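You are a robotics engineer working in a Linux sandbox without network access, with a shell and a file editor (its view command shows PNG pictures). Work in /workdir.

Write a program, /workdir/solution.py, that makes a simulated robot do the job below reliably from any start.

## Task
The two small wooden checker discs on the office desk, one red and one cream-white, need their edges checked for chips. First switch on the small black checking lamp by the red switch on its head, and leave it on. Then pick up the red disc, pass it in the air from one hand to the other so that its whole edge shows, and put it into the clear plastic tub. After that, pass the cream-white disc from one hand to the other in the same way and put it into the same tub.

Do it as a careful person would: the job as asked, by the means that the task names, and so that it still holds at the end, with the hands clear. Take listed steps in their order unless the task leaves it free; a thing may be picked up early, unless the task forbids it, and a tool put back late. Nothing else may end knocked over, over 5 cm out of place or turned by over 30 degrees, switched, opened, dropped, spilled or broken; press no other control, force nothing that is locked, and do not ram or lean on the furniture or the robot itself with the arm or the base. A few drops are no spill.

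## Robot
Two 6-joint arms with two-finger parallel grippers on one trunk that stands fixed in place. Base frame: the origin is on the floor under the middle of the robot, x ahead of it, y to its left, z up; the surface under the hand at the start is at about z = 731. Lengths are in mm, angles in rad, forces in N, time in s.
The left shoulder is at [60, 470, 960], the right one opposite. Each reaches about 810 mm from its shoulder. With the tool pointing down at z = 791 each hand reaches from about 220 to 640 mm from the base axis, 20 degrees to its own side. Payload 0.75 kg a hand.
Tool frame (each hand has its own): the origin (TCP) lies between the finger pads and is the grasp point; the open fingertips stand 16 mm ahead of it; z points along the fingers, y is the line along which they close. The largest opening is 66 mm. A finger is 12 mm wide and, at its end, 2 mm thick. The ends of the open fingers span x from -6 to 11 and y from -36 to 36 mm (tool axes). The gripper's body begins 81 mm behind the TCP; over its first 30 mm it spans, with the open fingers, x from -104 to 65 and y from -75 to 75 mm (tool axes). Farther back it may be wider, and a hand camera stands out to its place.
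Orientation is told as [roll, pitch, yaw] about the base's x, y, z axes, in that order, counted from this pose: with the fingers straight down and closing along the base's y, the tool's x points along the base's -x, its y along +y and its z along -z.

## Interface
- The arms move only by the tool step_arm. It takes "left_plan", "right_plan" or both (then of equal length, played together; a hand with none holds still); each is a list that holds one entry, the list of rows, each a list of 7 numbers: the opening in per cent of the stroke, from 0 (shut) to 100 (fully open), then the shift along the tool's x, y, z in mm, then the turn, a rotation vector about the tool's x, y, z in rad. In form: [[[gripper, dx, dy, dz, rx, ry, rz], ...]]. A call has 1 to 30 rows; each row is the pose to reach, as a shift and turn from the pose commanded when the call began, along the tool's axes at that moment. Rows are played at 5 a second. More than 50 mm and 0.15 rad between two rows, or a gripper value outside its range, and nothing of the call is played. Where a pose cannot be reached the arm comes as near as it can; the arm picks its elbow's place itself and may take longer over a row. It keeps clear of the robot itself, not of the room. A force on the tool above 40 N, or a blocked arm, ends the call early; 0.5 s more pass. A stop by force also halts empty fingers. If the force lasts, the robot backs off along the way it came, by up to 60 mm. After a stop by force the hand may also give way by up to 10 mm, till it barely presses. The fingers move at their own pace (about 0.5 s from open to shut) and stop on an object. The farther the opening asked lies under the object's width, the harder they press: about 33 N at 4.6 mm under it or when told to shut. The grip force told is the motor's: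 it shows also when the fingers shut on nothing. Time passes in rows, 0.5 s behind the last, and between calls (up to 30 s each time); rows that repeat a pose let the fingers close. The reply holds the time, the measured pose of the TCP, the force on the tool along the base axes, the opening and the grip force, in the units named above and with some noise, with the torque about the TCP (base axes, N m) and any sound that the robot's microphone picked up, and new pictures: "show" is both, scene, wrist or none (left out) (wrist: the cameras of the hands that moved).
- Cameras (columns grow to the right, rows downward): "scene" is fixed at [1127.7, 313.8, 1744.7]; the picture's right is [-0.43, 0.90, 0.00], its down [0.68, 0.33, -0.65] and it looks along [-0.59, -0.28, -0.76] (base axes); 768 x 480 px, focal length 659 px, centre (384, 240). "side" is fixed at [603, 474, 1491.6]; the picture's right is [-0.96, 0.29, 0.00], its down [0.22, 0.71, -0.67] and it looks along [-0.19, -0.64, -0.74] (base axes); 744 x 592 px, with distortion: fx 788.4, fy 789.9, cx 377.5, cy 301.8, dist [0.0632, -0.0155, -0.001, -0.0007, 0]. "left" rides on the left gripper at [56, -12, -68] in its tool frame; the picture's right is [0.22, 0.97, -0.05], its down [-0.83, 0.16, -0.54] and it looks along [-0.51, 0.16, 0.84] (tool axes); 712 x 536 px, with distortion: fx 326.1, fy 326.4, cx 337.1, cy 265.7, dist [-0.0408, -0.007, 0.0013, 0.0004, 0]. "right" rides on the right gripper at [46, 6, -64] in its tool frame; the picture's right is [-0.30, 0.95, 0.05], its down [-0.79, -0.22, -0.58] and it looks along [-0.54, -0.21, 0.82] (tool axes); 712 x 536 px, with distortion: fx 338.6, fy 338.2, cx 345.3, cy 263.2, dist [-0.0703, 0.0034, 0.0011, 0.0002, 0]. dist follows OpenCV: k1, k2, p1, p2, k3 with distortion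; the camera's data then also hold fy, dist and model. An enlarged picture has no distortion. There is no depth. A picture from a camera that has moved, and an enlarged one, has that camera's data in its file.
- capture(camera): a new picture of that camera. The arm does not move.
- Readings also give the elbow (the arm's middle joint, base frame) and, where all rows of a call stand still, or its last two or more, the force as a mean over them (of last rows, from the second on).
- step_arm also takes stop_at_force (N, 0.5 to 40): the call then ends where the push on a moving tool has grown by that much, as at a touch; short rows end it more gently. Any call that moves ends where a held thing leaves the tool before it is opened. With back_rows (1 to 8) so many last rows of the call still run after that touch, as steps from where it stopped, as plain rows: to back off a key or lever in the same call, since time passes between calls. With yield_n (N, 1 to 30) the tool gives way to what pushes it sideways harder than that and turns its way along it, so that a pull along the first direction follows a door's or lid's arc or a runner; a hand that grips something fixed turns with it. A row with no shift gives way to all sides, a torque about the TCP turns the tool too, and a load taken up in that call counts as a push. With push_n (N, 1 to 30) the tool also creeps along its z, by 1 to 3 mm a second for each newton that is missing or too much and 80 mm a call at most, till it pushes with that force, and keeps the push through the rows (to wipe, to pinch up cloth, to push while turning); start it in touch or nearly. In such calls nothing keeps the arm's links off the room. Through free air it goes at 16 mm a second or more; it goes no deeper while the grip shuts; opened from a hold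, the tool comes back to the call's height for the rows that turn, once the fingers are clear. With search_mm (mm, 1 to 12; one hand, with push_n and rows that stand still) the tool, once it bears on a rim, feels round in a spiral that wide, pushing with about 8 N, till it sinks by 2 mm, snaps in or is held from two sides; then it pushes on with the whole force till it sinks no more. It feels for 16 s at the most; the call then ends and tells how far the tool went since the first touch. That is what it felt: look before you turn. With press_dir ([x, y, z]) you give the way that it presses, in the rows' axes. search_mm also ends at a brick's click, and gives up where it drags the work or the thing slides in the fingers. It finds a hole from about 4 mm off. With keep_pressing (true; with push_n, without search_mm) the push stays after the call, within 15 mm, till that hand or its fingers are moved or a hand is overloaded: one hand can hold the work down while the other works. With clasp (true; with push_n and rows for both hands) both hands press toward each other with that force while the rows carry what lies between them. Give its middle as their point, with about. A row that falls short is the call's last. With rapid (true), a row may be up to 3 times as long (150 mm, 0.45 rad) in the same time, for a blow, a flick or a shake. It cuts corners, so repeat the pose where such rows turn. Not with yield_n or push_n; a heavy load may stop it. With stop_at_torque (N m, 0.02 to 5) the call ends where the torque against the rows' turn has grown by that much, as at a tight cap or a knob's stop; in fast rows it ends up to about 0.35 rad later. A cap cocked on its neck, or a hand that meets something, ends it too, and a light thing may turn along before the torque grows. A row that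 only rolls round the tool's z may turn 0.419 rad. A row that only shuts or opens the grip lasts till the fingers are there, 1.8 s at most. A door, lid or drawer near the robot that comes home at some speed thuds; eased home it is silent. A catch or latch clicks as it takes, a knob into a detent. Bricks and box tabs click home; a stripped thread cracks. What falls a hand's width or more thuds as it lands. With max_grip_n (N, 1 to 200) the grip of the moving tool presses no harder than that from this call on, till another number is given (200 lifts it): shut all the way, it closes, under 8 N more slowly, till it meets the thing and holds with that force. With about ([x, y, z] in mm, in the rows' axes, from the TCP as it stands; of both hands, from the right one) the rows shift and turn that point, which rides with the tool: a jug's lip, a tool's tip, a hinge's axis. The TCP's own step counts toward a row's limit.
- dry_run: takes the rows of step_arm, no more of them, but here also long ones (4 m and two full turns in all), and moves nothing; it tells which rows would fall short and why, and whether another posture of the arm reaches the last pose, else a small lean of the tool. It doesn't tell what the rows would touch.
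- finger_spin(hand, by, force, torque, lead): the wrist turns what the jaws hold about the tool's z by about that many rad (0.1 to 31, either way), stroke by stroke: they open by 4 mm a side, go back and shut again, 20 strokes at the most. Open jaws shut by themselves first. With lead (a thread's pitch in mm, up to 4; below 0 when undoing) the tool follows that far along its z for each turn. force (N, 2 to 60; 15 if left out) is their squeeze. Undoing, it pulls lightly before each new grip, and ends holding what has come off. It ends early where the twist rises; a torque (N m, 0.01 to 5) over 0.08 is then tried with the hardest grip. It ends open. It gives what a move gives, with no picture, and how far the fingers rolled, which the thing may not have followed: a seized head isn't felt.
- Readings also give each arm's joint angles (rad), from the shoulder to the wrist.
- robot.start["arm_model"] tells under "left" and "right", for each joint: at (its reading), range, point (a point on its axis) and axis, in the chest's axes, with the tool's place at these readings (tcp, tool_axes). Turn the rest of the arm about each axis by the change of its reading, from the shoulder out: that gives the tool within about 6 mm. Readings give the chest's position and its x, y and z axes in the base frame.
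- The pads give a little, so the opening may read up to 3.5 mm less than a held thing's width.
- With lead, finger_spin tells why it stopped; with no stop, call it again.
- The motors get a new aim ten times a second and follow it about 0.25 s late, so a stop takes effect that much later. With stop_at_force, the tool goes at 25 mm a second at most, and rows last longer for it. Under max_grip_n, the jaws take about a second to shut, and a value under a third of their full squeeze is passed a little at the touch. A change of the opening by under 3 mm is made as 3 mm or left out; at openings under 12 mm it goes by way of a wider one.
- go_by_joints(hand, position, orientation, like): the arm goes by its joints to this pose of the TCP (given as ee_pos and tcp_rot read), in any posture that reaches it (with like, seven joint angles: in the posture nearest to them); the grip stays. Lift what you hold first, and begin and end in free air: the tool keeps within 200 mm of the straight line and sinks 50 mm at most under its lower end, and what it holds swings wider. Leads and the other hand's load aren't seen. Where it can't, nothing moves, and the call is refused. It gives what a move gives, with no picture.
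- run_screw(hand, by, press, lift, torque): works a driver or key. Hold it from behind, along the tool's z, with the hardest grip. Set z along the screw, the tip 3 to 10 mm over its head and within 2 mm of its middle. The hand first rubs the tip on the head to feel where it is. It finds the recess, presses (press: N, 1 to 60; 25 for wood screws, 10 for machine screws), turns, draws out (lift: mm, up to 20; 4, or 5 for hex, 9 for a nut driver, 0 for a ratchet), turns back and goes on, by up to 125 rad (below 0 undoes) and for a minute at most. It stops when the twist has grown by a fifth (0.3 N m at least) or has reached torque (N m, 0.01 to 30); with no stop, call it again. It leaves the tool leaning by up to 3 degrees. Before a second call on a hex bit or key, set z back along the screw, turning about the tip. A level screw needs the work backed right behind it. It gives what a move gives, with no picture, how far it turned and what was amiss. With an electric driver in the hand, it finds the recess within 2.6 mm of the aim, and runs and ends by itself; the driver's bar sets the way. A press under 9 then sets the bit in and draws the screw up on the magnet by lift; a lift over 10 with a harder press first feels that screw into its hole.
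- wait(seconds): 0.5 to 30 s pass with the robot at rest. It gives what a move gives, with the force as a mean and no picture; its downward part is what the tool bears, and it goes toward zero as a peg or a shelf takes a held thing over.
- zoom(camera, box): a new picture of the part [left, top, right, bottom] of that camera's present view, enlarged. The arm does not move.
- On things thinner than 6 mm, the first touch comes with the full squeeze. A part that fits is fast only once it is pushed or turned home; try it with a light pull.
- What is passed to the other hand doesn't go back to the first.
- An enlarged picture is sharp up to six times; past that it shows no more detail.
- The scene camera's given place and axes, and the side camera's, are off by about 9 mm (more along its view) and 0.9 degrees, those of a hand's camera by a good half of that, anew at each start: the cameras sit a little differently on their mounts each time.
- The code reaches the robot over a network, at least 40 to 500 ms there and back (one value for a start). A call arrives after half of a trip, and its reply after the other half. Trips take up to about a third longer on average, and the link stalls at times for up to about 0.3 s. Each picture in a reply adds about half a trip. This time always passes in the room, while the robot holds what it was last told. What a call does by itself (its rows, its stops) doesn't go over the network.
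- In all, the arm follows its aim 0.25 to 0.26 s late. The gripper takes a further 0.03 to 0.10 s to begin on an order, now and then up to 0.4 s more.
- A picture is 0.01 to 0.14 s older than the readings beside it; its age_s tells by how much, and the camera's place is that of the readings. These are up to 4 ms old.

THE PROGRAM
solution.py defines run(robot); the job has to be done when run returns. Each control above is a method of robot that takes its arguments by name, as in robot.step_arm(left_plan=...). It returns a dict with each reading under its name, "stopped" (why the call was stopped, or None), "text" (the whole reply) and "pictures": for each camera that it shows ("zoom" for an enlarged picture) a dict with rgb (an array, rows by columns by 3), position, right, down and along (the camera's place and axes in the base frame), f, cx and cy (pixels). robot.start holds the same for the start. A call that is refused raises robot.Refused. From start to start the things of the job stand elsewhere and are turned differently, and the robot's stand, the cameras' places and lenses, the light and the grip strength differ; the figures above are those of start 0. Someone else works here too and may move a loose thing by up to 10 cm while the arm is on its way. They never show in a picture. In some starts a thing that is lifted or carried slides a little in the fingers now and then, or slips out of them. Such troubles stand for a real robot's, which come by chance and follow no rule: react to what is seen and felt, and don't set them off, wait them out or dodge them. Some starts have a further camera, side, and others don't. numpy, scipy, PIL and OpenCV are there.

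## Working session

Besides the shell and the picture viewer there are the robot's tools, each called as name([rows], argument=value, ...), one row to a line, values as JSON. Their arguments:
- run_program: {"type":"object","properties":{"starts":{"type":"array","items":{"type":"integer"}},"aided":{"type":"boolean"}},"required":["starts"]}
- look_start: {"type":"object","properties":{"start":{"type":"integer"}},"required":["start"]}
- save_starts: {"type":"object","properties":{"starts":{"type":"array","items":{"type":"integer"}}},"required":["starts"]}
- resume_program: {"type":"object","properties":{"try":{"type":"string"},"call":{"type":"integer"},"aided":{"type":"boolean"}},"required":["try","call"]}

Start 0 reads:
clock: 0.0
left_ee_pos: [280.2, 75.0, 1057.6]
left_tcp_rot: [0.01, 0.007, -0.004]
left_contact_force: [-0.1, 1.0, 0.0]
left_ft_torque: [-0.04, -0.01, 0.01]
left_finger_gap: 66.0
left_gripper_force: 0.0
left_joint angles: [1.061, 0.342, 0.0, 1.112, 0.002, 1.702, 1.059]
left_elbow: [136.9, 333.1, 1223.2]
right_ee_pos: [354.5, -222.5, 1070.3]
right_tcp_rot: [-0.009, 0.009, 0.0]
right_contact_force: [0.3, -0.2, -0.1]
right_ft_torque: [0.04, 0.0, -0.03]
right_finger_gap: 66.0
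right_gripper_force: 0.0
right_joint angles: [0.7, 0.096, 0.0, 1.417, 0.0, 1.642, 0.698]
right_elbow: [127.0, -413.0, 1253.0]
chest position: [0.0, -0.1, 960.0]
chest axes: [[1.0, -0.0005, 0.0], [0.0005, 1.0, 0.0], [0.0, 0.0, 1.0]]
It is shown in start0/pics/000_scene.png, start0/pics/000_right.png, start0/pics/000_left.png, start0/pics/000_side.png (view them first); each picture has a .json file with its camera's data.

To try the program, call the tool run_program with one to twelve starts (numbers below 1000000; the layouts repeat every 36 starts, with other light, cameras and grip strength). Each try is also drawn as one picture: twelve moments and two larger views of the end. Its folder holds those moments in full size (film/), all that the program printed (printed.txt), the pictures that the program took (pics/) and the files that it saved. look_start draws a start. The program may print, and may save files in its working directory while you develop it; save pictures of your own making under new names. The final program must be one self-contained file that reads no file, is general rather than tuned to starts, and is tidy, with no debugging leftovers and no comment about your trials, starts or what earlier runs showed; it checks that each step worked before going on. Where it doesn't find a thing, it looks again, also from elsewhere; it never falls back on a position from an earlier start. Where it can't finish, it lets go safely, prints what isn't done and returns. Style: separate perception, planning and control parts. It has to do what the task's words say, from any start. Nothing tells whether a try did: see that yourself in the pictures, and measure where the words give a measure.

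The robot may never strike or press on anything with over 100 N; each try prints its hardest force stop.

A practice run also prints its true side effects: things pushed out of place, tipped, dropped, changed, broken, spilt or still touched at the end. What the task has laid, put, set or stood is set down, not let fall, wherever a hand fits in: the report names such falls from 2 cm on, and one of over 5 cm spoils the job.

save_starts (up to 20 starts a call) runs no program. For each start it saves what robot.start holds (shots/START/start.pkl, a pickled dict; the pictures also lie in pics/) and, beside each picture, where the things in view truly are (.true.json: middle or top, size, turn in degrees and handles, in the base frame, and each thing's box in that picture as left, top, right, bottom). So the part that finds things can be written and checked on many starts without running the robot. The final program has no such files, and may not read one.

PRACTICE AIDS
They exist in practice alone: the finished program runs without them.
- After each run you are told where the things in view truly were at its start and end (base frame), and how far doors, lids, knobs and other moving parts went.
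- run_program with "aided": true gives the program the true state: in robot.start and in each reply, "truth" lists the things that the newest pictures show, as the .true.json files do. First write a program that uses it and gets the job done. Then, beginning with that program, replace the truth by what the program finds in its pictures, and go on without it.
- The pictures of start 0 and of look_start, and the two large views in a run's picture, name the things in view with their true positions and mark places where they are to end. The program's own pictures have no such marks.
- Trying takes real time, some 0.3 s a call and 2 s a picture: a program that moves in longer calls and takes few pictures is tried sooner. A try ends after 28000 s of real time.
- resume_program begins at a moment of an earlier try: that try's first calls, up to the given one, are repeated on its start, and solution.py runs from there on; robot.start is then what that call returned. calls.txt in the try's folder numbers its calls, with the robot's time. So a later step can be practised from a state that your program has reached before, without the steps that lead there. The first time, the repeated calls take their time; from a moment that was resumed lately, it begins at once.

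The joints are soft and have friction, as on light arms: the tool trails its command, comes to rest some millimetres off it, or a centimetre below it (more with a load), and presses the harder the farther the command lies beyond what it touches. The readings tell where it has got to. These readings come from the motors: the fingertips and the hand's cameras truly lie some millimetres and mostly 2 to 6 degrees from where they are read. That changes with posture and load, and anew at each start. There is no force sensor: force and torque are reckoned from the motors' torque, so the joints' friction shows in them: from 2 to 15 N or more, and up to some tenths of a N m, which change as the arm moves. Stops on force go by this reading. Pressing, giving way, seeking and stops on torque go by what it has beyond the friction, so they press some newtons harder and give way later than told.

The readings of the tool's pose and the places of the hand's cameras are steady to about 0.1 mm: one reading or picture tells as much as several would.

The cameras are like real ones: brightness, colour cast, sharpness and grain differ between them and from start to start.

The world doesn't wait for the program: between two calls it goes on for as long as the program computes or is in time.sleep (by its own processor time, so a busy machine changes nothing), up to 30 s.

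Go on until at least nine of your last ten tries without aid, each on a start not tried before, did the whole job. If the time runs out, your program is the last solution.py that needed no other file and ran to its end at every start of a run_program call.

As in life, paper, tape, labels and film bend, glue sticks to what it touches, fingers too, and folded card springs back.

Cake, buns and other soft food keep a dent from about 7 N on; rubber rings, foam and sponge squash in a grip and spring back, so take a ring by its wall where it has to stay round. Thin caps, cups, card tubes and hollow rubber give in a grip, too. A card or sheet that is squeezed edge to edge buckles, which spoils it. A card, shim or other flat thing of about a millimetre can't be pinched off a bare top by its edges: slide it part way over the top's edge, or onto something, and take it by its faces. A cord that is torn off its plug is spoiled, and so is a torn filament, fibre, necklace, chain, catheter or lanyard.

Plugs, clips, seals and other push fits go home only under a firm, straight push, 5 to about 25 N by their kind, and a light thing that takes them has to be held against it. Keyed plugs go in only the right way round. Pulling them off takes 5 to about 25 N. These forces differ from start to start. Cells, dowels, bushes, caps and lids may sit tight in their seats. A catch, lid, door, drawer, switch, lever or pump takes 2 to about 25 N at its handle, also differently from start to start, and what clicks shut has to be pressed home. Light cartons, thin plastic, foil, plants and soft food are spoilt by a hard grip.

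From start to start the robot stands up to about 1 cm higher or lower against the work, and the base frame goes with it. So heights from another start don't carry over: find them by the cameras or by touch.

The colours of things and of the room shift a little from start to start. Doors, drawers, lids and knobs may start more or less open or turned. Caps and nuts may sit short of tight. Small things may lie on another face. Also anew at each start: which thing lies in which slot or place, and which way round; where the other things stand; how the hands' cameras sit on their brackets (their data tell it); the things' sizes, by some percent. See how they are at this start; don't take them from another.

```bash
cd /workdir; ls -laR . | head -50; cat start0/pics/*.json; nproc; free -g; python3 -c "import cv2, scipy, numpy; print(cv2.__version__, scipy.__version__, numpy.__version__)"; pip list 2>/dev/null
```

```text
.:
total 16
drwxr-xr-x  4 agent agent 4096 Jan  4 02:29 .
drwxr-xr-x 22 root  root  4096 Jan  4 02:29 ..
drwxr-xr-x  2 agent agent 4096 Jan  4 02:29 pics
drwxr-xr-x  3 agent agent 4096 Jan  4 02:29 start0

./pics:
total 8
drwxr-xr-x 2 agent agent 4096 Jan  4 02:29 .
drwxr-xr-x 4 agent agent 4096 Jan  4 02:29 ..

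./start0:
total 12
drwxr-xr-x 3 agent agent 4096 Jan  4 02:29 .
drwxr-xr-x 4 agent agent 4096 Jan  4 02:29 ..
drwxr-xr-x 2 agent agent 4096 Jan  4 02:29 pics

./start0/pics:
total 2100
drwxr-xr-x 2 agent agent   4096 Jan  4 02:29 .
drwxr-xr-x 3 agent agent   4096 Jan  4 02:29 ..
-rw-r--r-- 1 agent agent    272 Jan  1  1970 000_left.json
-rw-r--r-- 1 agent agent 456773 Jan  1  1970 000_left.png
-rw-r--r-- 1 agent agent    277 Jan  1  1970 000_right.json
-rw-r--r-- 1 agent agent 560054 Jan  1  1970 000_right.png
-rw-r--r-- 1 agent agent    195 Jan  1  1970 000_scene.json
-rw-r--r-- 1 agent agent 547509 Jan  1  1970 000_scene.png
-rw-r--r-- 1 agent agent    274 Jan  1  1970 000_side.json
-rw-r--r-- 1 agent agent 554095 Jan  1  1970 000_side.png
{"position": [223.8, 63.0, 1125.7], "right": [-0.2148, 0.9744, 0.0661], "down": [0.8337, 0.1477, 0.532], "along": [0.5087, 0.1695, -0.8441], "f": 326.1, "cx": 337.1, "cy": 265.7, "fy": 326.4, "dist": [-0.0408, -0.007, 0.0013, 0.0004, 0], "model": "radial", "age_s": 0.053}{"position": [309.9, -215.6, 1135.5], "right": [0.3003, 0.9518, -0.0632], "down": [0.7921, -0.2119, 0.5723], "along": [0.5314, -0.2218, -0.8176], "f": 338.6, "cx": 345.3, "cy": 263.2, "fy": 338.2, "dist": [-0.0703, 0.0034, 0.0011, 0.0002, 0], "model": "radial", "age_s": 0.054}{"position": [1127.7, 313.8, 1744.7], "right": [-0.4333, 0.9012, 0.0], "down": [0.6843, 0.329, -0.6507], "along": [-0.5865, -0.282, -0.7593], "f": 659.4, "cx": 384.0, "cy": 240.0, "age_s": 0.036}{"position": [603.0, 474.0, 1491.6], "right": [-0.9572, 0.2893, 0.0], "down": [0.2154, 0.7129, -0.6673], "along": [-0.193, -0.6388, -0.7448], "f": 788.4, "cx": 377.5, "cy": 301.8, "fy": 789.9, "dist": [0.0632, -0.0155, -0.001, -0.0007, 0], "model": "radial", "age_s": 0.041}2
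               total        used        free      shared  buff/cache   available
Mem:               3           0           3           0           0           3
Swap:              0           0           0
4.12.0 1.16.1 2.3.5
```

View /workdir/start0/pics/000_scene.png

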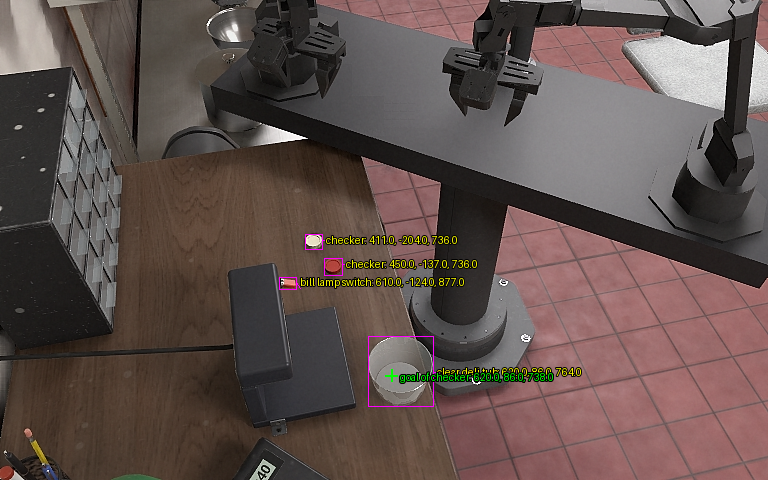

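View /workdir/start0/pics/000_right.png

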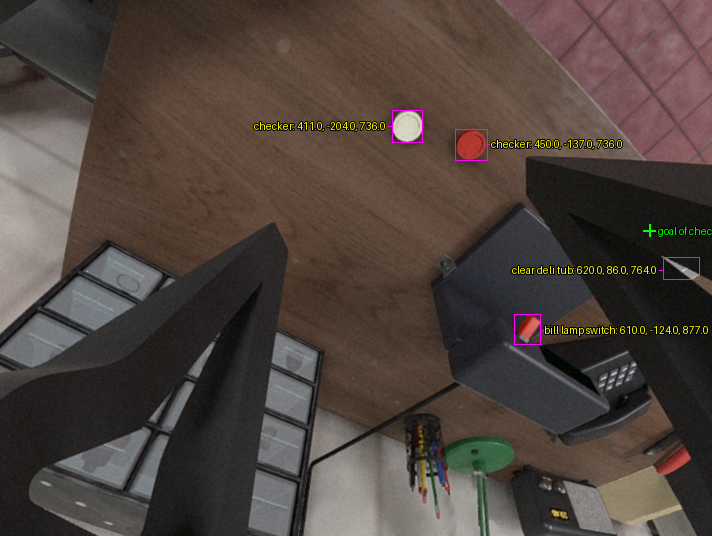

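View /workdir/start0/pics/000_left.png

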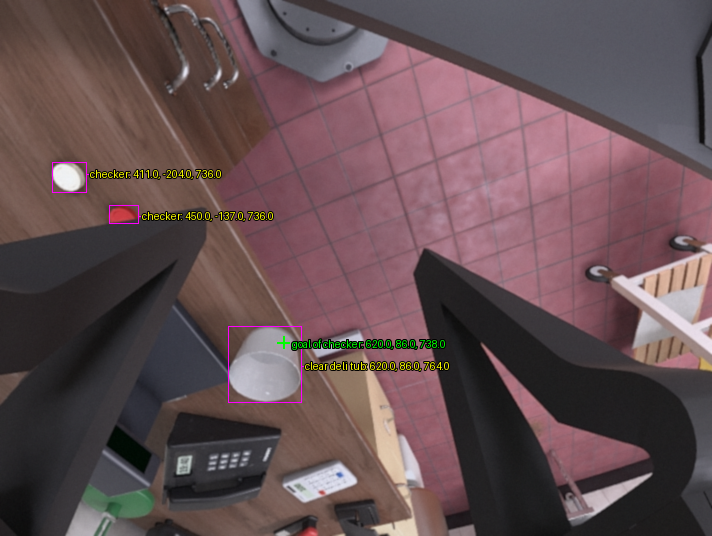

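View /workdir/start0/pics/000_side.png

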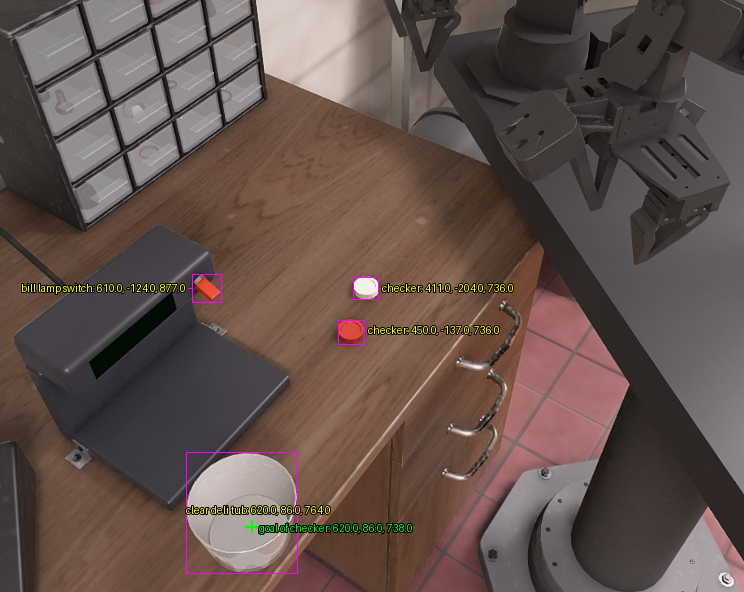

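save_starts(starts=[0,1,2,3,4,5,6,7,8,9,10,11,12,13,14,15,16,17,18,19])

```text
shots/0: start.pkl, pics/000_scene.true.json, pics/000_right.true.json, pics/000_left.true.json, pics/000_side.true.json
shots/1: start.pkl, pics/000_scene.true.json, pics/000_right.true.json, pics/000_left.true.json, pics/000_side.true.json
shots/2: start.pkl, pics/000_scene.true.json, pics/000_right.true.json, pics/000_left.true.json, pics/000_side.true.json
shots/3: start.pkl, pics/000_scene.true.json, pics/000_right.true.json, pics/000_left.true.json, pics/000_side.true.json
shots/4: start.pkl, pics/000_scene.true.json, pics/000_right.true.json, pics/000_left.true.json, pics/000_side.true.json
shots/5: start.pkl, pics/000_scene.true.json, pics/000_right.true.json, pics/000_left.true.json, pics/000_side.true.json
shots/6: start.pkl, pics/000_scene.true.json, pics/000_right.true.json, pics/000_left.true.json, pics/000_side.true.json
shots/7: start.pkl, pics/000_scene.true.json, pics/000_right.true.json, pics/000_left.true.json, pics/000_side.true.json
shots/8: start.pkl, pics/000_scene.true.json, pics/000_right.true.json, pics/000_left.true.json, pics/000_side.true.json
shots/9: start.pkl, pics/000_scene.true.json, pics/000_right.true.json, pics/000_left.true.json, pics/000_side.true.json
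shots/10: start.pkl, pics/000_scene.true.json, pics/000_right.true.json, pics/000_left.true.json, pics/000_side.true.json
shots/11: start.pkl, pics/000_scene.true.json, pics/000_right.true.json, pics/000_left.true.json, pics/000_side.true.json
shots/12: start.pkl, pics/000_scene.true.json, pics/000_right.true.json, pics/000_left.true.json, pics/000_side.true.json
shots/13: start.pkl, pics/000_scene.true.json, pics/000_right.true.json, pics/000_left.true.json, pics/000_side.true.json
shots/14: start.pkl, pics/000_scene.true.json, pics/000_right.true.json, pics/000_left.true.json, pics/000_side.true.json
shots/15: start.pkl, pics/000_scene.true.json, pics/000_right.true.json, pics/000_left.true.json, pics/000_side.true.json
shots/16: start.pkl, pics/000_scene.true.json, pics/000_right.true.json, pics/000_left.true.json, pics/000_side.true.json
shots/17: start.pkl, pics/000_scene.true.json, pics/000_right.true.json, pics/000_left.true.json, pics/000_side.true.json
shots/18: start.pkl, pics/000_scene.true.json, pics/000_right.true.json, pics/000_left.true.json, pics/000_side.true.json
shots/19: start.pkl, pics/000_scene.true.json, pics/000_right.true.json, pics/000_left.true.json, pics/000_side.true.json
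```

```bash
cd /workdir; ls -R shots/0; cat shots/0/pics/000_scene.true.json; python3 -c "
import pickle
s=pickle.load(open('shots/0/start.pkl','rb'))
for k,v in s.items():
    if k=='pictures':
        for c,p in v.items(): print(c,{kk:(vv if kk!='rgb' else vv.shape) for kk,vv in p.items()})
    else: print(k,':',v)
"
```

```text
shots/0:
pics
start.pkl

shots/0/pics:
000_left.json
000_left.png
000_left.true.json
000_right.json
000_right.png
000_right.true.json
000_scene.json
000_scene.png
000_scene.true.json
000_side.json
000_side.png
000_side.true.json
{"time_s": 0.0, "things": [{"name": "bill lamp switch", "centre": [610.0, -124.0, 877.0], "handles": [[605.0, -118.0, 874.0]], "moves": "turns", "axis": [0.78, 0.63, 0.0], "pivot": [617.0, -134.0, 883.0], "now": -25.0, "shut_open": [-25.0, 25.0], "box": [279, 277, 296, 289]}, {"name": "checker", "centre": [450.0, -137.0, 736.0], "size": [33.0, 33.0, 9.0], "yaw": 31.0, "tilt": 0, "foot_top_z": [731.0, 740.0], "box": [324, 258, 342, 275]}, {"name": "clear deli tub", "centre": [620.0, 86.0, 764.0], "size": [105.0, 100.0, 66.0], "yaw": -90.0, "tilt": 0, "foot_top_z": [731.0, 798.0], "box": [368, 336, 433, 406]}, {"name": "checker", "centre": [411.0, -204.0, 736.0], "size": [33.0, 33.0, 9.0], "yaw": 41.0, "tilt": 0, "foot_top_z": [731.0, 740.0], "box": [305, 234, 322, 249]}]}stopped : None
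text : clock: 0.0
left_ee_pos: [280.2, 75.0, 1057.6]
left_tcp_rot: [0.01, 0.007, -0.004]
left_contact_force: [-0.1, 1.0, 0.0]
left_ft_torque: [-0.04, -0.01, 0.01]
left_finger_gap: 66.0
left_gripper_force: 0.0
left_joint angles: [1.061, 0.342, 0.0, 1.112, 0.002, 1.702, 1.059]
left_elbow: [136.9, 333.1, 1223.2]
right_ee_pos: [354.5, -222.5, 1070.3]
right_tcp_rot: [-0.009, 0.009, 0.0]
right_contact_force: [0.3, -0.2, -0.1]
right_ft_torque: [0.04, 0.0, -0.03]
right_finger_gap: 66.0
right_gripper_force: 0.0
right_joint angles: [0.7, 0.096, 0.0, 1.417, 0.0, 1.642, 0.698]
right_elbow: [127.0, -413.0, 1253.0]
chest position: [0.0, -0.1, 960.0]
chest axes: [[1.0, -0.0005, 0.0], [0.0005, 1.0, 0.0], [0.0, 0.0, 1.0]]
clock : 0.0
left_ee_pos : [280.2, 75.0, 1057.6]
left_tcp_rot : [0.01, 0.007, -0.004]
left_contact_force : [-0.1, 1.0, 0.0]
left_ft_torque : [-0.04, -0.01, 0.01]
left_finger_gap : 66.0
left_gripper_force : 0.0
left_joint angles : [1.061, 0.342, 0.0, 1.112, 0.002, 1.702, 1.059]
left_elbow : [136.9, 333.1, 1223.2]
right_ee_pos : [354.5, -222.5, 1070.3]
right_tcp_rot : [-0.009, 0.009, 0.0]
right_contact_force : [0.3, -0.2, -0.1]
right_ft_torque : [0.04, 0.0, -0.03]
right_finger_gap : 66.0
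right_gripper_force : 0.0
right_joint angles : [0.7, 0.096, 0.0, 1.417, 0.0, 1.642, 0.698]
right_elbow : [127.0, -413.0, 1253.0]
chest position : [0.0, -0.1, 960.0]
chest axes : [[1.0, -0.0005, 0.0], [0.0005, 1.0, 0.0], [0.0, 0.0, 1.0]]
scene {'position': array([1127.7,  313.8, 1744.7]), 'right': array([-0.4333,  0.9012,  0.    ]), 'down': array([ 0.6843,  0.329 , -0.6507]), 'along': array([-0.5865, -0.282 , -0.7593]), 'f': 659.4, 'cx': 384.0, 'cy': 240.0, 'age_s': 0.036, 'rgb': (480, 768, 3)}
right {'position': array([ 309.9, -215.6, 1135.5]), 'right': array([ 0.3003,  0.9518, -0.0632]), 'down': array([ 0.7921, -0.2119,  0.5723]), 'along': array([ 0.5314, -0.2218, -0.8176]), 'f': 338.6, 'cx': 345.3, 'cy': 263.2, 'fy': 338.2, 'dist': array([-0.0703,  0.0034,  0.0011,  0.0002,  0.    ]), 'model': 'radial', 'age_s': 0.054, 'rgb': (536, 712, 3)}
left {'position': array([ 223.8,   63. , 1125.7]), 'right': array([-0.2148,  0.9744,  0.0661]), 'down': array([0.8337, 0.1477, 0.532 ]), 'along': array([ 0.5087,  0.1695, -0.8441]), 'f': 326.1, 'cx': 337.1, 'cy': 265.7, 'fy': 326.4, 'dist': array([-0.0408, -0.007 ,  0.0013,  0.0004,  0.    ]), 'model': 'radial', 'age_s': 0.053, 'rgb': (536, 712, 3)}
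side {'position': array([ 603. ,  474. , 1491.6]), 'right': array([-0.9572,  0.2893,  0.    ]), 'down': array([ 0.2154,  0.7129, -0.6673]), 'along': array([-0.193 , -0.6388, -0.7448]), 'f': 788.4, 'cx': 377.5, 'cy': 301.8, 'fy': 789.9, 'dist': array([ 0.0632, -0.0155, -0.001 , -0.0007,  0.    ]), 'model': 'radial', 'age_s': 0.041, 'rgb': (592, 744, 3)}
arm_model : {'left': {'at': [1.06168, 0.34243, 0.0, 1.11177, 0.00209, 1.701, 1.05889], 'range': [[-3.05433, 3.05433], [-1.81514, 1.22173], [0.0, 0.0], [0.03491, 3.10669], [-3.05433, 3.05433], [-1.8326, 2.19911], [-3.05433, 3.05433]], 'point': [[60.0, 470.0, -48.0], [60.0, 470.0, 0.0], [60.0, 470.0, 0.0], [136.4, 333.0, 262.6], [233.3, 159.6, 285.8], [281.7, 72.9, 297.5], [280.8, 74.0, 192.7]], 'axis': [[0.0, 0.0, -1.0], [0.8732, 0.4874, 0.0], [0.0, 0.0, 0.0], [0.8732, 0.4874, 0.0], [-0.4841, 0.8673, -0.1163], [0.8733, 0.4872, -0.0021], [0.0084, -0.0108, 0.9999]], 'slides': [False, False, False, False, False, False, False], 'tcp': [280.1, 75.0, 97.7], 'tool_axes': [[-1.0, 0.0022, 0.0077], [0.0023, 0.9999, 0.0108], [-0.0076, 0.0108, -0.9999]]}, 'right': {'at': [0.69935, 0.09617, 0.0, 1.41703, -0.00035, 1.64201, 0.69848], 'range': [[-3.05433, 3.05433], [-1.81514, 1.22173], [0.0, 0.0], [0.03491, 3.10669], [-3.05433, 3.05433], [-1.8326, 2.19911], [-3.05433, 3.05433]], 'point': [[60.0, -470.0, -48.1], [60.0, -470.0, 0.0], [60.0, -470.0, 0.0], [127.4, -413.3, 292.9], [280.2, -284.7, 304.4], [356.6, -220.5, 310.1], [355.5, -221.4, 205.4]], 'axis': [[0.0, 0.0, 1.0], [-0.6438, 0.7652, 0.0], [0.0, 0.0, 0.0], [-0.6438, 0.7652, 0.0], [0.7639, 0.6427, 0.0575], [-0.6438, 0.7652, -0.0003], [-0.0103, -0.0091, -0.9999]], 'slides': [False, False, False, False, False, False, False], 'tcp': [354.6, -222.3, 110.4], 'tool_axes': [[-1.0, -0.0001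, 0.0095], [-0.0002, 1.0, -0.0091], [-0.0095, -0.0091, -0.9999]]}}
```

save_starts(starts=[20,21,22,23,24,25,26,27,28,29,30,31,32,33,34,35,36,37,38,39])

```text
shots/20: start.pkl, pics/000_scene.true.json, pics/000_right.true.json, pics/000_left.true.json, pics/000_side.true.json
shots/21: start.pkl, pics/000_scene.true.json, pics/000_right.true.json, pics/000_left.true.json, pics/000_side.true.json
shots/22: start.pkl, pics/000_scene.true.json, pics/000_right.true.json, pics/000_left.true.json, pics/000_side.true.json
shots/23: start.pkl, pics/000_scene.true.json, pics/000_right.true.json, pics/000_left.true.json, pics/000_side.true.json
shots/24: start.pkl, pics/000_scene.true.json, pics/000_right.true.json, pics/000_left.true.json, pics/000_side.true.json
shots/25: start.pkl, pics/000_scene.true.json, pics/000_right.true.json, pics/000_left.true.json, pics/000_side.true.json
shots/26: start.pkl, pics/000_scene.true.json, pics/000_right.true.json, pics/000_left.true.json, pics/000_side.true.json
shots/27: start.pkl, pics/000_scene.true.json, pics/000_right.true.json, pics/000_left.true.json, pics/000_side.true.json
shots/28: start.pkl, pics/000_scene.true.json, pics/000_right.true.json, pics/000_left.true.json, pics/000_side.true.json
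shots/29: start.pkl, pics/000_scene.true.json, pics/000_right.true.json, pics/000_left.true.json, pics/000_side.true.json
shots/30: start.pkl, pics/000_scene.true.json, pics/000_right.true.json, pics/000_left.true.json, pics/000_side.true.json
shots/31: start.pkl, pics/000_scene.true.json, pics/000_right.true.json, pics/000_left.true.json, pics/000_side.true.json
shots/32: start.pkl, pics/000_scene.true.json, pics/000_right.true.json, pics/000_left.true.json, pics/000_side.true.json
shots/33: start.pkl, pics/000_scene.true.json, pics/000_right.true.json, pics/000_left.true.json, pics/000_side.true.json
shots/34: start.pkl, pics/000_scene.true.json, pics/000_right.true.json, pics/000_left.true.json, pics/000_side.true.json
shots/35: start.pkl, pics/000_scene.true.json, pics/000_right.true.json, pics/000_left.true.json, pics/000_side.true.json
shots/36: start.pkl, pics/000_scene.true.json, pics/000_right.true.json, pics/000_left.true.json, pics/000_side.true.json
shots/37: start.pkl, pics/000_scene.true.json, pics/000_right.true.json, pics/000_left.true.json, pics/000_side.true.json
shots/38: start.pkl, pics/000_scene.true.json, pics/000_right.true.json, pics/000_left.true.json, pics/000_side.true.json
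shots/39: start.pkl, pics/000_scene.true.json, pics/000_right.true.json, pics/000_left.true.json, pics/000_side.true.json
```

```bash
cd /workdir; cat > tab.py <<'E'
import pickle,json,glob,os,numpy as np
for i in range(40):
    s=pickle.load(open(f'shots/{i}/start.pkl','rb'))
    th={}
    vis={}
    for c in s['pictures']:
        t=json.load(open(f'shots/{i}/pics/000_{c}.true.json'))
        for o in t['things']:
            th[(o['name'],tuple(o['centre']))]=o
            vis.setdefault((o['name'],tuple(o['centre'])),[]).append(c[:2])
    print(i,'L',s['left_ee_pos'],'R',s['right_ee_pos'],s['chest position'],list(s['pictures']), s['pictures']['scene']['position'])
    for k,o in sorted(th.items()):
        print('    ',{a:b for a,b in o.items() if a not in('box','moves')},vis[k])
E
python3 tab.py | sed "s/'//g; s/\.0//g" | head -130
```

```text
0 L [280.2, 75, 1057.6] R [354.5, -222.5, 1070.3] [0, -0.1, 960] [scene, right, left, side] [1127.7  313.8 1744.7]
     {name: bill lamp switch, centre: [610, -124, 877], handles: [[605, -118, 874]], axis: [0.78, 0.63, 0], pivot: [617, -134, 883], now: -25, shut_open: [-25, 25]} [sc, ri, le, si]
     {name: checker, centre: [411, -204, 736], size: [33, 33, 9], yaw: 41, tilt: 0, foot_top_z: [731, 740]} [sc, ri, le, si]
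     {name: checker, centre: [450, -137, 736], size: [33, 33, 9], yaw: 31, tilt: 0, foot_top_z: [731, 740]} [sc, ri, le, si]
     {name: clear deli tub, centre: [620, 86, 764], size: [105, 100, 66], yaw: -90, tilt: 0, foot_top_z: [731, 798]} [sc, ri, le, si]
1 L [333.6, 118.1, 998.2] R [320.9, -150, 1015.5] [-0, 0.1, 960] [scene, right, left, side] [ 996.3  539.4 1369.2]
     {name: bill lamp switch, centre: [608, -39, 870], handles: [[603, -34, 867]], axis: [0.68, 0.73, 0], pivot: [617, -47, 876], now: -25, shut_open: [-25, 25]} [sc, ri, le, si]
     {name: checker, centre: [362, -94, 728], size: [35, 35, 8], yaw: -168, tilt: 0, foot_top_z: [724, 733]} [sc, ri, le, si]
     {name: checker, centre: [492, -175, 728], size: [35, 35, 8], yaw: -35, tilt: 0, foot_top_z: [724, 733]} [sc, ri, le, si]
     {name: clear deli tub, centre: [675, 269, 759], size: [110, 105, 69], yaw: -61, tilt: 0, foot_top_z: [724, 793]} [sc, ri, le, si]
2 L [313.5, 484.2, 1043.4] R [395.5, -468.9, 1036.3] [0.1, 0.2, 960] [scene, right, left, side] [ 779.  -285.8 1786.3]
     {name: bill lamp switch, centre: [525, 324, 883], handles: [[518, 324, 879]], axis: [0.11, 0.99, 0], pivot: [538, 322, 888], now: -25, shut_open: [-25, 25]} [sc, ri, le, si]
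     {name: checker, centre: [463, 127, 741], size: [31, 31, 10], yaw: -82, tilt: 0, foot_top_z: [736, 746]} [sc, ri, le, si]
     {name: checker, centre: [481, 32, 741], size: [31, 31, 10], yaw: 35, tilt: 0, foot_top_z: [736, 746]} [sc, ri, le, si]
     {name: clear deli tub, centre: [420, 625, 771], size: [109, 104, 69], yaw: -172, tilt: 0, foot_top_z: [736, 805]} [sc, ri, le, si]
     {name: desk phone nine key, centre: [605, 595, 780], handles: [[604, 595, 782]], axis: [0.28, 0, -0.96], now: -0, shut_open: [0, 2]} [sc, ri, le, si]
     {name: desk phone zero key, centre: [585, 615, 775], handles: [[585, 615, 776]], axis: [0.28, 0, -0.96], now: -0, shut_open: [0, 2]} [sc, ri, le, si]
3 L [289.5, 11.9, 1052] R [383.2, -370, 1021.7] [-0, -0.1, 960.1] [scene, right, left, side] [ 801.9  385.2 1306.9]
     {name: bill lamp switch, centre: [530, -141, 876], handles: [[525, -136, 873]], axis: [0.74, 0.67, 0], pivot: [539, -151, 882], now: -25, shut_open: [-25, 25]} [sc, ri, le, si]
     {name: checker, centre: [314, -346, 734], size: [35, 35, 8], yaw: -112, tilt: 0, foot_top_z: [730, 739]} [sc, ri, le, si]
     {name: checker, centre: [396, -132, 734], size: [35, 35, 8], yaw: 150, tilt: 0, foot_top_z: [730, 739]} [sc, ri, le, si]
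     {name: clear deli tub, centre: [535, 42, 764], size: [107, 102, 67], yaw: -143, tilt: 0, foot_top_z: [730, 798]} [sc, ri, le, si]
     {name: hose fitting, centre: [666, -512, 902], size: [19, 22, 28], yaw: -76, tilt: 0, foot_top_z: [888, 916]} [sc, ri, le, si]
     {name: hose fitting, centre: [707, -521, 902], size: [19, 22, 28], yaw: -80, tilt: 0, foot_top_z: [888, 916]} [sc, ri, le, si]
     {name: rubber foot, centre: [477, -700, 896], size: [30, 30, 16], yaw: -107, tilt: 0, foot_top_z: [888, 904]} [sc, ri, le, si]
     {name: second left spares cabinet drawer, centre: [706, -519, 905], handles: [[650, -458, 921]], axis: [-0.67, 0.74, 0], now: 0, shut_open: [0, 125]} [sc, ri, le, si]
     {name: second second spares cabinet drawer, centre: [634, -584, 905], handles: [[578, -523, 921]], axis: [-0.67, 0.74, 0], now: 0, shut_open: [0, 125]} [sc, ri, le, si]
     {name: second third spares cabinet drawer, centre: [563, -650, 905], handles: [[507, -588, 921]], axis: [-0.67, 0.74, 0], now: 0, shut_open: [0, 125]} [sc, ri, le, si]
     {name: spare knob, centre: [549, -603, 973], size: [34, 34, 24], yaw: -172, tilt: 0, foot_top_z: [961, 985]} [sc, ri, le, si]
     {name: star nozzle, centre: [595, -556, 823], size: [29, 34, 16], yaw: -80, tilt: 0, foot_top_z: [815, 831]} [sc, ri, le, si]
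     {name: top left spares cabinet drawer, centre: [706, -519, 978], handles: [[650, -458, 994]], axis: [-0.67, 0.74, 0], now: 0, shut_open: [0, 125]} [sc, ri, le, si]
     {name: top right spares cabinet drawer, centre: [491, -715, 978], handles: [[435, -654, 994]], axis: [-0.67, 0.74, 0], now: 0, shut_open: [0, 125]} [sc, ri, le, si]
     {name: top second spares cabinet drawer, centre: [634, -584, 978], handles: [[578, -523, 994]], axis: [-0.67, 0.74, 0], now: 0, shut_open: [0, 125]} [sc, ri, le, si]
     {name: top third spares cabinet drawer, centre: [563, -650, 978], handles: [[507, -588, 994]], axis: [-0.67, 0.74, 0], now: 0, shut_open: [0, 125]} [sc, ri, le, si]
4 L [323.6, 145.5, 1025.3] R [327.3, -134.4, 1039.7] [0.1, 0.1, 960.1] [scene, right, left, side] [ 780.  -319.4 1604.2]
     {name: bill lamp switch, centre: [621, 36, 883], handles: [[616, 41, 880]], axis: [0.63, 0.78, 0], pivot: [631, 28, 889], now: -25, shut_open: [-25, 25]} [sc, ri, le, si]
     {name: checker, centre: [315, -79, 741], size: [31, 31, 9], yaw: 99, tilt: 0, foot_top_z: [737, 746]} [sc, ri, le, si]
     {name: checker, centre: [541, -79, 741], size: [31, 31, 9], yaw: 168, tilt: 0, foot_top_z: [737, 746]} [sc, ri, le, si]
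     {name: clear deli tub, centre: [618, 270, 772], size: [112, 106, 70], yaw: 44, tilt: 0, foot_top_z: [737, 807]} [sc, ri, le, si]
5 L [336.8, 109.9, 986.8] R [374.7, -184.9, 1010.1] [0.1, 0.1, 960.2] [scene, right, left, side] [ 978.4 -162.1 1686.9]
     {name: bill lamp switch, centre: [602, -98, 878], handles: [[597, -93, 875]], axis: [0.71, 0.7, 0], pivot: [611, -108, 884], now: -25, shut_open: [-25, 25]} [sc, ri, le, si]
     {name: checker, centre: [294, -341, 737], size: [31, 31, 9], yaw: 25, tilt: 0, foot_top_z: [732, 741]} [sc, ri, le, si]
     {name: checker, centre: [490, -145, 737], size: [31, 31, 9], yaw: -83, tilt: 0, foot_top_z: [732, 741]} [sc, ri, le, si]
     {name: clear deli tub, centre: [744, 235, 767], size: [111, 105, 70], yaw: -65, tilt: 0, foot_top_z: [732, 802]} [sc, ri, le, si]
     {name: top office desk drawer, centre: [408, -350, 601], handles: [[218, -157, 621]], axis: [-0.7, 0.71, 0], now: 0, shut_open: [0, 525]} [sc, ri, le, si]
6 L [315.1, 162.6, 1081.3] R [388.6, -155.5, 976.8] [0.1, -0, 959.9] [scene, right, left, side] [ 410.6 -476.7 1599.9]
     {name: bill lamp switch, centre: [603, -3, 872], handles: [[598, 1, 869]], axis: [0.63, 0.77, 0], pivot: [613, -12, 878], now: -25, shut_open: [-25, 25]} [sc, ri, le, si]
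     {name: checker, centre: [369, -133, 731], size: [33, 33, 10], yaw: 108, tilt: 0, foot_top_z: [726, 736]} [sc, ri, le, si]
     {name: checker, centre: [484, -258, 731], size: [33, 33, 10], yaw: 23, tilt: 0, foot_top_z: [726, 736]} [sc, ri, le, si]
     {name: clear deli tub, centre: [680, 302, 759], size: [104, 99, 66], yaw: 80, tilt: 0, foot_top_z: [726, 792]} [sc, ri, le, si]
     {name: spare knob, centre: [691, -461, 969], size: [34, 34, 24], yaw: -166, tilt: 0, foot_top_z: [957, 981]} [sc, ri, le, si]
     {name: top office desk drawer, centre: [438, -275, 595], handles: [[228, -103, 615]], axis: [-0.77, 0.63, 0], now: 0, shut_open: [0, 525]} [sc, ri, le, si]
7 L [277.5, 85.6, 1068] R [314.1, -164.2, 1038.1] [-0.2, -0, 960.1] [scene, right, left, side] [ 556.6 -530.6 1530.7]
     {name: bill lamp switch, centre: [622, -51, 876], handles: [[616, -46, 873]], axis: [0.69, 0.73, 0], pivot: [631, -60, 882], now: -25, shut_open: [-25, 25]} [sc, ri, le, si]
     {name: checker, centre: [508, -240, 735], size: [33, 33, 9], yaw: -127, tilt: 0, foot_top_z: [730, 739]} [sc, ri, le, si]
     {name: checker, centre: [572, -87, 735], size: [33, 33, 9], yaw: 168, tilt: 0, foot_top_z: [730, 739]} [sc, ri, le, si]
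     {name: clear deli tub, centre: [699, 264, 763], size: [104, 99, 65], yaw: -140, tilt: 0, foot_top_z: [730, 795]} [sc, ri, le, si]
8 L [339, 441.3, 1104.1] R [289.2, 12.1, 980.5] [-0.1, -0.1, 959.9] [scene, right, left, side] [ 425.9 -324.1 1586.7]
     {name: bill lamp switch, centre: [497, 371, 874], handles: [[489, 371, 871]], axis: [03, 1, 0], pivot: [509, 371, 880], now: -25, shut_open: [-25, 25]} [sc, ri, le, si]
     {name: checker, centre: [375, -14, 733], size: [30, 30, 9], yaw: -144, tilt: 0, foot_top_z: [728, 737]} [sc, ri, le, si]
     {name: checker, centre: [481, 293, 733], size: [30, 30, 9], yaw: -21, tilt: 0, foot_top_z: [728, 737]} [sc, ri, le, si]
     {name: clear deli tub, centre: [377, 535, 762], size: [109, 104, 69], yaw: -21, tilt: 0, foot_top_z: [728, 797]} [sc, ri, le, si]
     {name: desk phone nine key, centre: [518, 650, 772], handles: [[517, 650, 773]], axis: [0.27, -05, -0.96], now: -0, shut_open: [0, 2]} [sc, ri, le, si]
     {name: desk phone zero key, centre: [502, 673, 766], handles: [[502, 673, 768]], axis: [0.27, -05, -0.96], now: -0, shut_open: [0, 2]} [sc, ri, le, si]
9 L [379.4, 175.9, 1003.7] R [263.1, -121, 1089.2] [-0.2, 0.1, 960.1] [scene, right, left, side] [ 832.8  363.4 1635.3]
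     {name: bill lamp switch, centre: [594, -33, 875], handles: [[589, -29, 872]], axis: [0.66, 0.75, 0], pivot: [604, -42, 881], now: -25, shut_open: [-25, 25]} [sc, ri, le, si]
     {name: checker, centre: [413, -276, 734], size: [32, 32, 9], yaw: -75, tilt: 0, foot_top_z: [729, 738]} [sc, ri, le, si]
     {name: checker, centre: [446, -104, 734], size: [32, 32, 9], yaw: 97, tilt: 0, foot_top_z: [729, 738]} [sc, ri, le, si]
     {name: clear deli tub, centre: [671, 269, 763], size: [109, 103, 68], yaw: 101, tilt: 0, foot_top_z: [729, 797]} [sc, ri, le, si]
10 L [339.7, 99.3, 979.9] R [310.4, -171.3, 1099.1] [-0.1, 0.1, 959.9] [scene, right, left, side] [ 623.9 -436.7 1581. ]
     {name: bill lamp switch, centre: [589, -62, 873], handles: [[584, -57, 869]], axis: [0.72, 0.7, 0], pivot: [598, -71, 879], now: -25, shut_open: [-25, 25]} [sc, ri, le, si]
     {name: checker, centre: [437, -260, 731], size: [35, 35, 9], yaw: 50, tilt: 0, foot_top_z: [726, 735]} [sc, ri, le, si]
     {name: checker, centre: [467, -164, 731], size: [35, 35, 9], yaw: -100, tilt: 0, foot_top_z: [726, 735]} [sc, ri, le, si]
     {name: clear deli tub, centre: [626, 159, 761], size: [109, 104, 69], yaw: 23, tilt: 0, foot_top_z: [726, 795]} [sc, ri, le, si]
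11 L [318.5, 156.1, 1049.1] R [325.2, -141, 1055.9] [0.1, -0.1, 959.8] [scene, right, left, side] [ 303.4  730.4 1369.3]
     {name: bill lamp switch, centre: [593, -34, 877], handles: [[587, -29, 874]], axis: [0.65, 0.76, 0], pivot: [602, -42, 883], now: -25, shut_open: [-25, 25]} [sc, ri, le, si]
     {name: checker, centre: [388, -67, 736], size: [34, 34, 9], yaw: -126, tilt: 0, foot_top_z: [731, 740]} [sc, ri, le, si]
     {name: checker, centre: [526, -177, 736], size: [34, 34, 9], yaw: -113, tilt: 0, foot_top_z: [731, 740]} [sc, ri, le, si]
     {name: clear deli tub, centre: [674, 274, 764], size: [104, 99, 66], yaw: -127, tilt: 0, foot_top_z: [731, 797]} [sc, ri, le, si]
12 L [320.1, 151.8, 1045.7] R [324.4, -142.3, 1018.7] [0, -0, 959.8] [scene, right, left, side] [1064.6  176.7 1406. ]
     {name: bill lamp switch, centre: [622, -62, 878], handles: [[617, -57, 875]], axis: [0.73, 0.69, 0], pivot: [631, -71, 884], now: -25, shut_open: [-25, 25]} [sc, ri, le, si]
     {name: checker, centre: [402, -52, 737], size: [31, 31, 9], yaw: 143, tilt: 0, foot_top_z: [732, 741]} [sc, ri, le, si]
     {name: checker, centre: [408, -180, 737], size: [31, 31, 9], yaw: 34, tilt: 0, foot_top_z: [732, 741]} [sc, ri, le, si]
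     {name: clear deli tub, centre: [640, 168, 767], size: [112, 106, 70], yaw: -158, tilt: 0, foot_top_z: [732, 802]} [sc, ri, le, si]
13 L [335.7, 114.9, 1030.5] R [362.8, -208.2, 1014.7] [-0.1, 0.1, 960] [scene, right, left, side] [ 910.  -278.6 1619.5]
     {name: bill lamp switch, centre: [621, -71, 885], handles: [[616, -66, 882]], axis: [0.73, 0.68, 0], pivot: [630, -80, 891], now: -25, shut_open: [-25, 25]} [sc, ri, le, si]
     {name: checker, centre: [298, -127, 744], size: [31, 31, 9], yaw: -86, tilt: 0, foot_top_z: [739, 748]} [sc, ri, le, si]
     {name: checker, centre: [562, -206, 744], size: [31, 31, 9], yaw: -44, tilt: 0, foot_top_z: [739, 748]} [sc, ri, le, si]
     {name: clear deli tub, centre: [673, 173, 773], size: [105, 100, 66], yaw: -132, tilt: 0, foot_top_z: [739, 806]} [sc, ri, le, si]
     {name: top office desk drawer, centre: [421, -318, 609], handles: [[236, -120, 628]], axis: [-0.68, 0.73, 0], now: 0, shut_open: [0, 525]} [sc, ri, le, si]
14 L [376.4, 419.6, 1057.8] R [395.1, -469.1, 1036.1] [0.2, 0.1, 959.8] [scene, right, left, side] [ 802.2  687.1 1795.1]
     {name: bill lamp switch, centre: [489, 413, 873], handles: [[482, 413, 870]], axis: [01, 1, 0], pivot: [502, 413, 879], now: -25, shut_open: [-25, 25]} [sc, ri, le, si]
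     {name: checker, centre: [407, 234, 732], size: [35, 35, 9], yaw: 78, tilt: 0, foot_top_z: [727, 736]} [sc, ri, le, si]
     {name: checker, centre: [512, 107, 732], size: [35, 35, 9], yaw: 151, tilt: 0, foot_top_z: [727, 736]} [sc, ri, le, si]
     {name: clear deli tub, centre: [339, 777, 761], size: [107, 102, 67], yaw: 175, tilt: 0, foot_top_z: [727, 794]} [sc, ri, le, si]
     {name: desk phone nine key, centre: [512, 697, 771], handles: [[511, 697, 772]], axis: [0.27, -06, -0.96], now: -0, shut_open: [0, 2]} [sc, ri, le, si]
     {name: desk phone zero key, centre: [497, 721, 765], handles: [[497, 721, 767]], axis: [0.27, -06, -0.96], now: -0, shut_open: [0, 2]} [sc, ri, le, si]
15 L [340.8, 93.2, 978.6] R [367.9, -199.4, 1023.8] [0, 0.1, 959.8] [scene, right, left, side] [ 886.1  313.9 1586.1]
     {name: bill lamp switch, centre: [625, -92, 872], handles: [[620, -87, 869]], axis: [0.74, 0.67, 0], pivot: [633, -101, 878], now: -25, shut_open: [-25, 25]} [sc, ri, le, si]
     {name: checker, centre: [410, -107, 730], size: [35, 35, 9], yaw: -162, tilt: 0, foot_top_z: [726, 735]} [sc, ri, le, si]
     {name: checker, centre: [455, -237, 730], size: [35, 35, 9], yaw: -42, tilt: 0, foot_top_z: [726, 735]} [sc, ri, le, si]
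     {name: clear deli tub, centre: [710, 204, 760], size: [107, 102, 67], yaw: 150, tilt: 0, foot_top_z: [726, 793]} [sc, ri, le, si]
16 L [330.8, 126.3, 1021.7] R [312.4, -168.2, 1106.3] [0, 0, 960] [scene, right, left, side] [ 755.8  409.5 1645.9]
     {name: bill lamp switch, centre: [601, -78, 875], handles: [[596, -73, 872]], axis: [0.75, 0.66, 0], pivot: [609, -88, 881], now: -25, shut_open: [-25, 25]} [sc, ri, le, si]
     {name: checker, centre: [386, -306, 734], size: [31, 31, 9], yaw: -131, tilt: 0, foot_top_z: [729, 738]} [sc, ri, le, si]
     {name: checker, centre: [482, -110, 734], size: [31, 31, 9], yaw: -142, tilt: 0, foot_top_z: [729, 738]} [sc, ri, le, si]
     {name: clear deli tub, centre: [721, 231, 763], size: [108, 103, 68], yaw: 145, tilt: 0, foot_top_z: [729, 797]} [sc, ri, le, si]
17 L [335, 112.6, 980] R [350.9, -226.8, 1065.5] [-0.1, -0, 960] [scene, right, left, side] [1105.9  222.9 1445.3]
     {name: bill lamp switch, centre: [608, -64, 875], handles: [[603, -59, 872]], axis: [0.73, 0.69, 0], pivot: [617, -74, 881], now: -25, shut_open: [-25, 25]} [sc, ri, le, si]
     {name: checker, centre: [296, -287, 734], size: [35, 35, 10], yaw: -33, tilt: 0, foot_top_z: [729, 739]} [sc, ri, le, si]
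     {name: checker, centre: [349, -106, 734], size: [35, 35, 10], yaw: 85, tilt: 0, foot_top_z: [729, 739]} [sc, ri, le, si]
     {name: clear deli tub, centre: [693, 229, 762], size: [105, 100, 66], yaw: -146, tilt: 0, foot_top_z: [729, 796]} [sc, ri, le, si]
18 L [314.5, 461.2, 1109.1] R [286.8, 38.6, 982] [-0, 0, 959.9] [scene, right, left, side] [ 656.2 -431.6 1424.3]
     {name: bill lamp switch, centre: [518, 299, 879], handles: [[510, 300, 876]], axis: [08, 1, 0], pivot: [530, 298, 885], now: -25, shut_open: [-25, 25]} [sc, ri, le, si]
     {name: checker, centre: [358, 4, 738], size: [34, 34, 9], yaw: -170, tilt: 0, foot_top_z: [733, 743]} [sc, ri, le, si]
     {name: checker, centre: [558, 109, 738], size: [34, 34, 9], yaw: 38, tilt: 0, foot_top_z: [733, 743]} [sc, ri, le, si]
     {name: clear deli tub, centre: [398, 606, 767], size: [106, 100, 66], yaw: -111, tilt: 0, foot_top_z: [733, 800]} [sc, ri, le, si]
     {name: desk phone zero key, centre: [574, 583, 772], handles: [[574, 583, 773]], axis: [0.24, 0.14, -0.96], now: -0, shut_open: [0, 2]} [sc, ri, le, si]
19 L [332.9, 470.8, 1012.3] R [288.8, 17.1, 981.3] [0.1, 0.2, 959.9] [scene, right, left, side] [ 614.5 -418.5 1379. ]
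     {name: bill lamp switch, centre: [510, 332, 878], handles: [[503, 332, 875]], axis: [07, 1, 0], pivot: [523, 331, 884], now: -25, shut_open: [-25, 25]} [sc, ri, le, si]
     {name: checker, centre: [341, 145, 736], size: [32, 32, 9], yaw: -91, tilt: 0, foot_top_z: [732, 741]} [sc, ri, le, si]
     {name: checker, centre: [393, 39, 736], size: [32, 32, 9], yaw: -106, tilt: 0, foot_top_z: [732, 741]} [sc, ri, le, si]
     {name: clear deli tub, centre: [390, 698, 765], size: [105, 100, 66], yaw: 92, tilt: 0, foot_top_z: [732, 798]} [sc, ri, le, si]
     {name: desk phone, centre: [594, 655, 775], size: [190, 200, 86], yaw: -43, tilt: 0, foot_top_z: [732, 818]} [sc, ri, le, si]
     {name: desk phone nine key, centre: [618, 600, 776], handles: [[618, 600, 777]], axis: [0.19, 0.2, -0.96], now: -0, shut_open: [0, 2]} [sc, ri, le, si]
     {name: desk phone zero key, centre: [590, 600, 770], handles: [[590, 600, 772]], axis: [0.19, 0.2, -0.96], now: -0, shut_open: [0, 2]} [sc, ri, le, si]
     {name: handset, centre: [545, 693, 798], size: [46, 179, 38], yaw: -44, tilt: 16, foot_top_z: [755, 841], handles: [[543, 691, 806]]} [sc, ri, le, si]
20 L [337.9, 105.6, 1020.8] R [313.6, -165.8, 1078.1] [0.3, -0.1, 960.1] [scene, right, left, side] [ 282.9 -702.6 1347.7]
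     {name: bill lamp switch, centre: [602, -102, 882], handles: [[597, -97, 878]], axis: [0.74, 0.68, 0], pivot: [610, -112, 888], now: -25, shut_open: [-25, 25]} [sc, ri, le, si]
     {name: checker, centre: [314, -110, 740], size: [32, 32, 9], yaw: -123, tilt: 0, foot_top_z: [735, 744]} [sc, ri, le, si]Exception ignored on flushing sys.stdout:
BrokenPipeError: [Errno 32] Broken pipe
```

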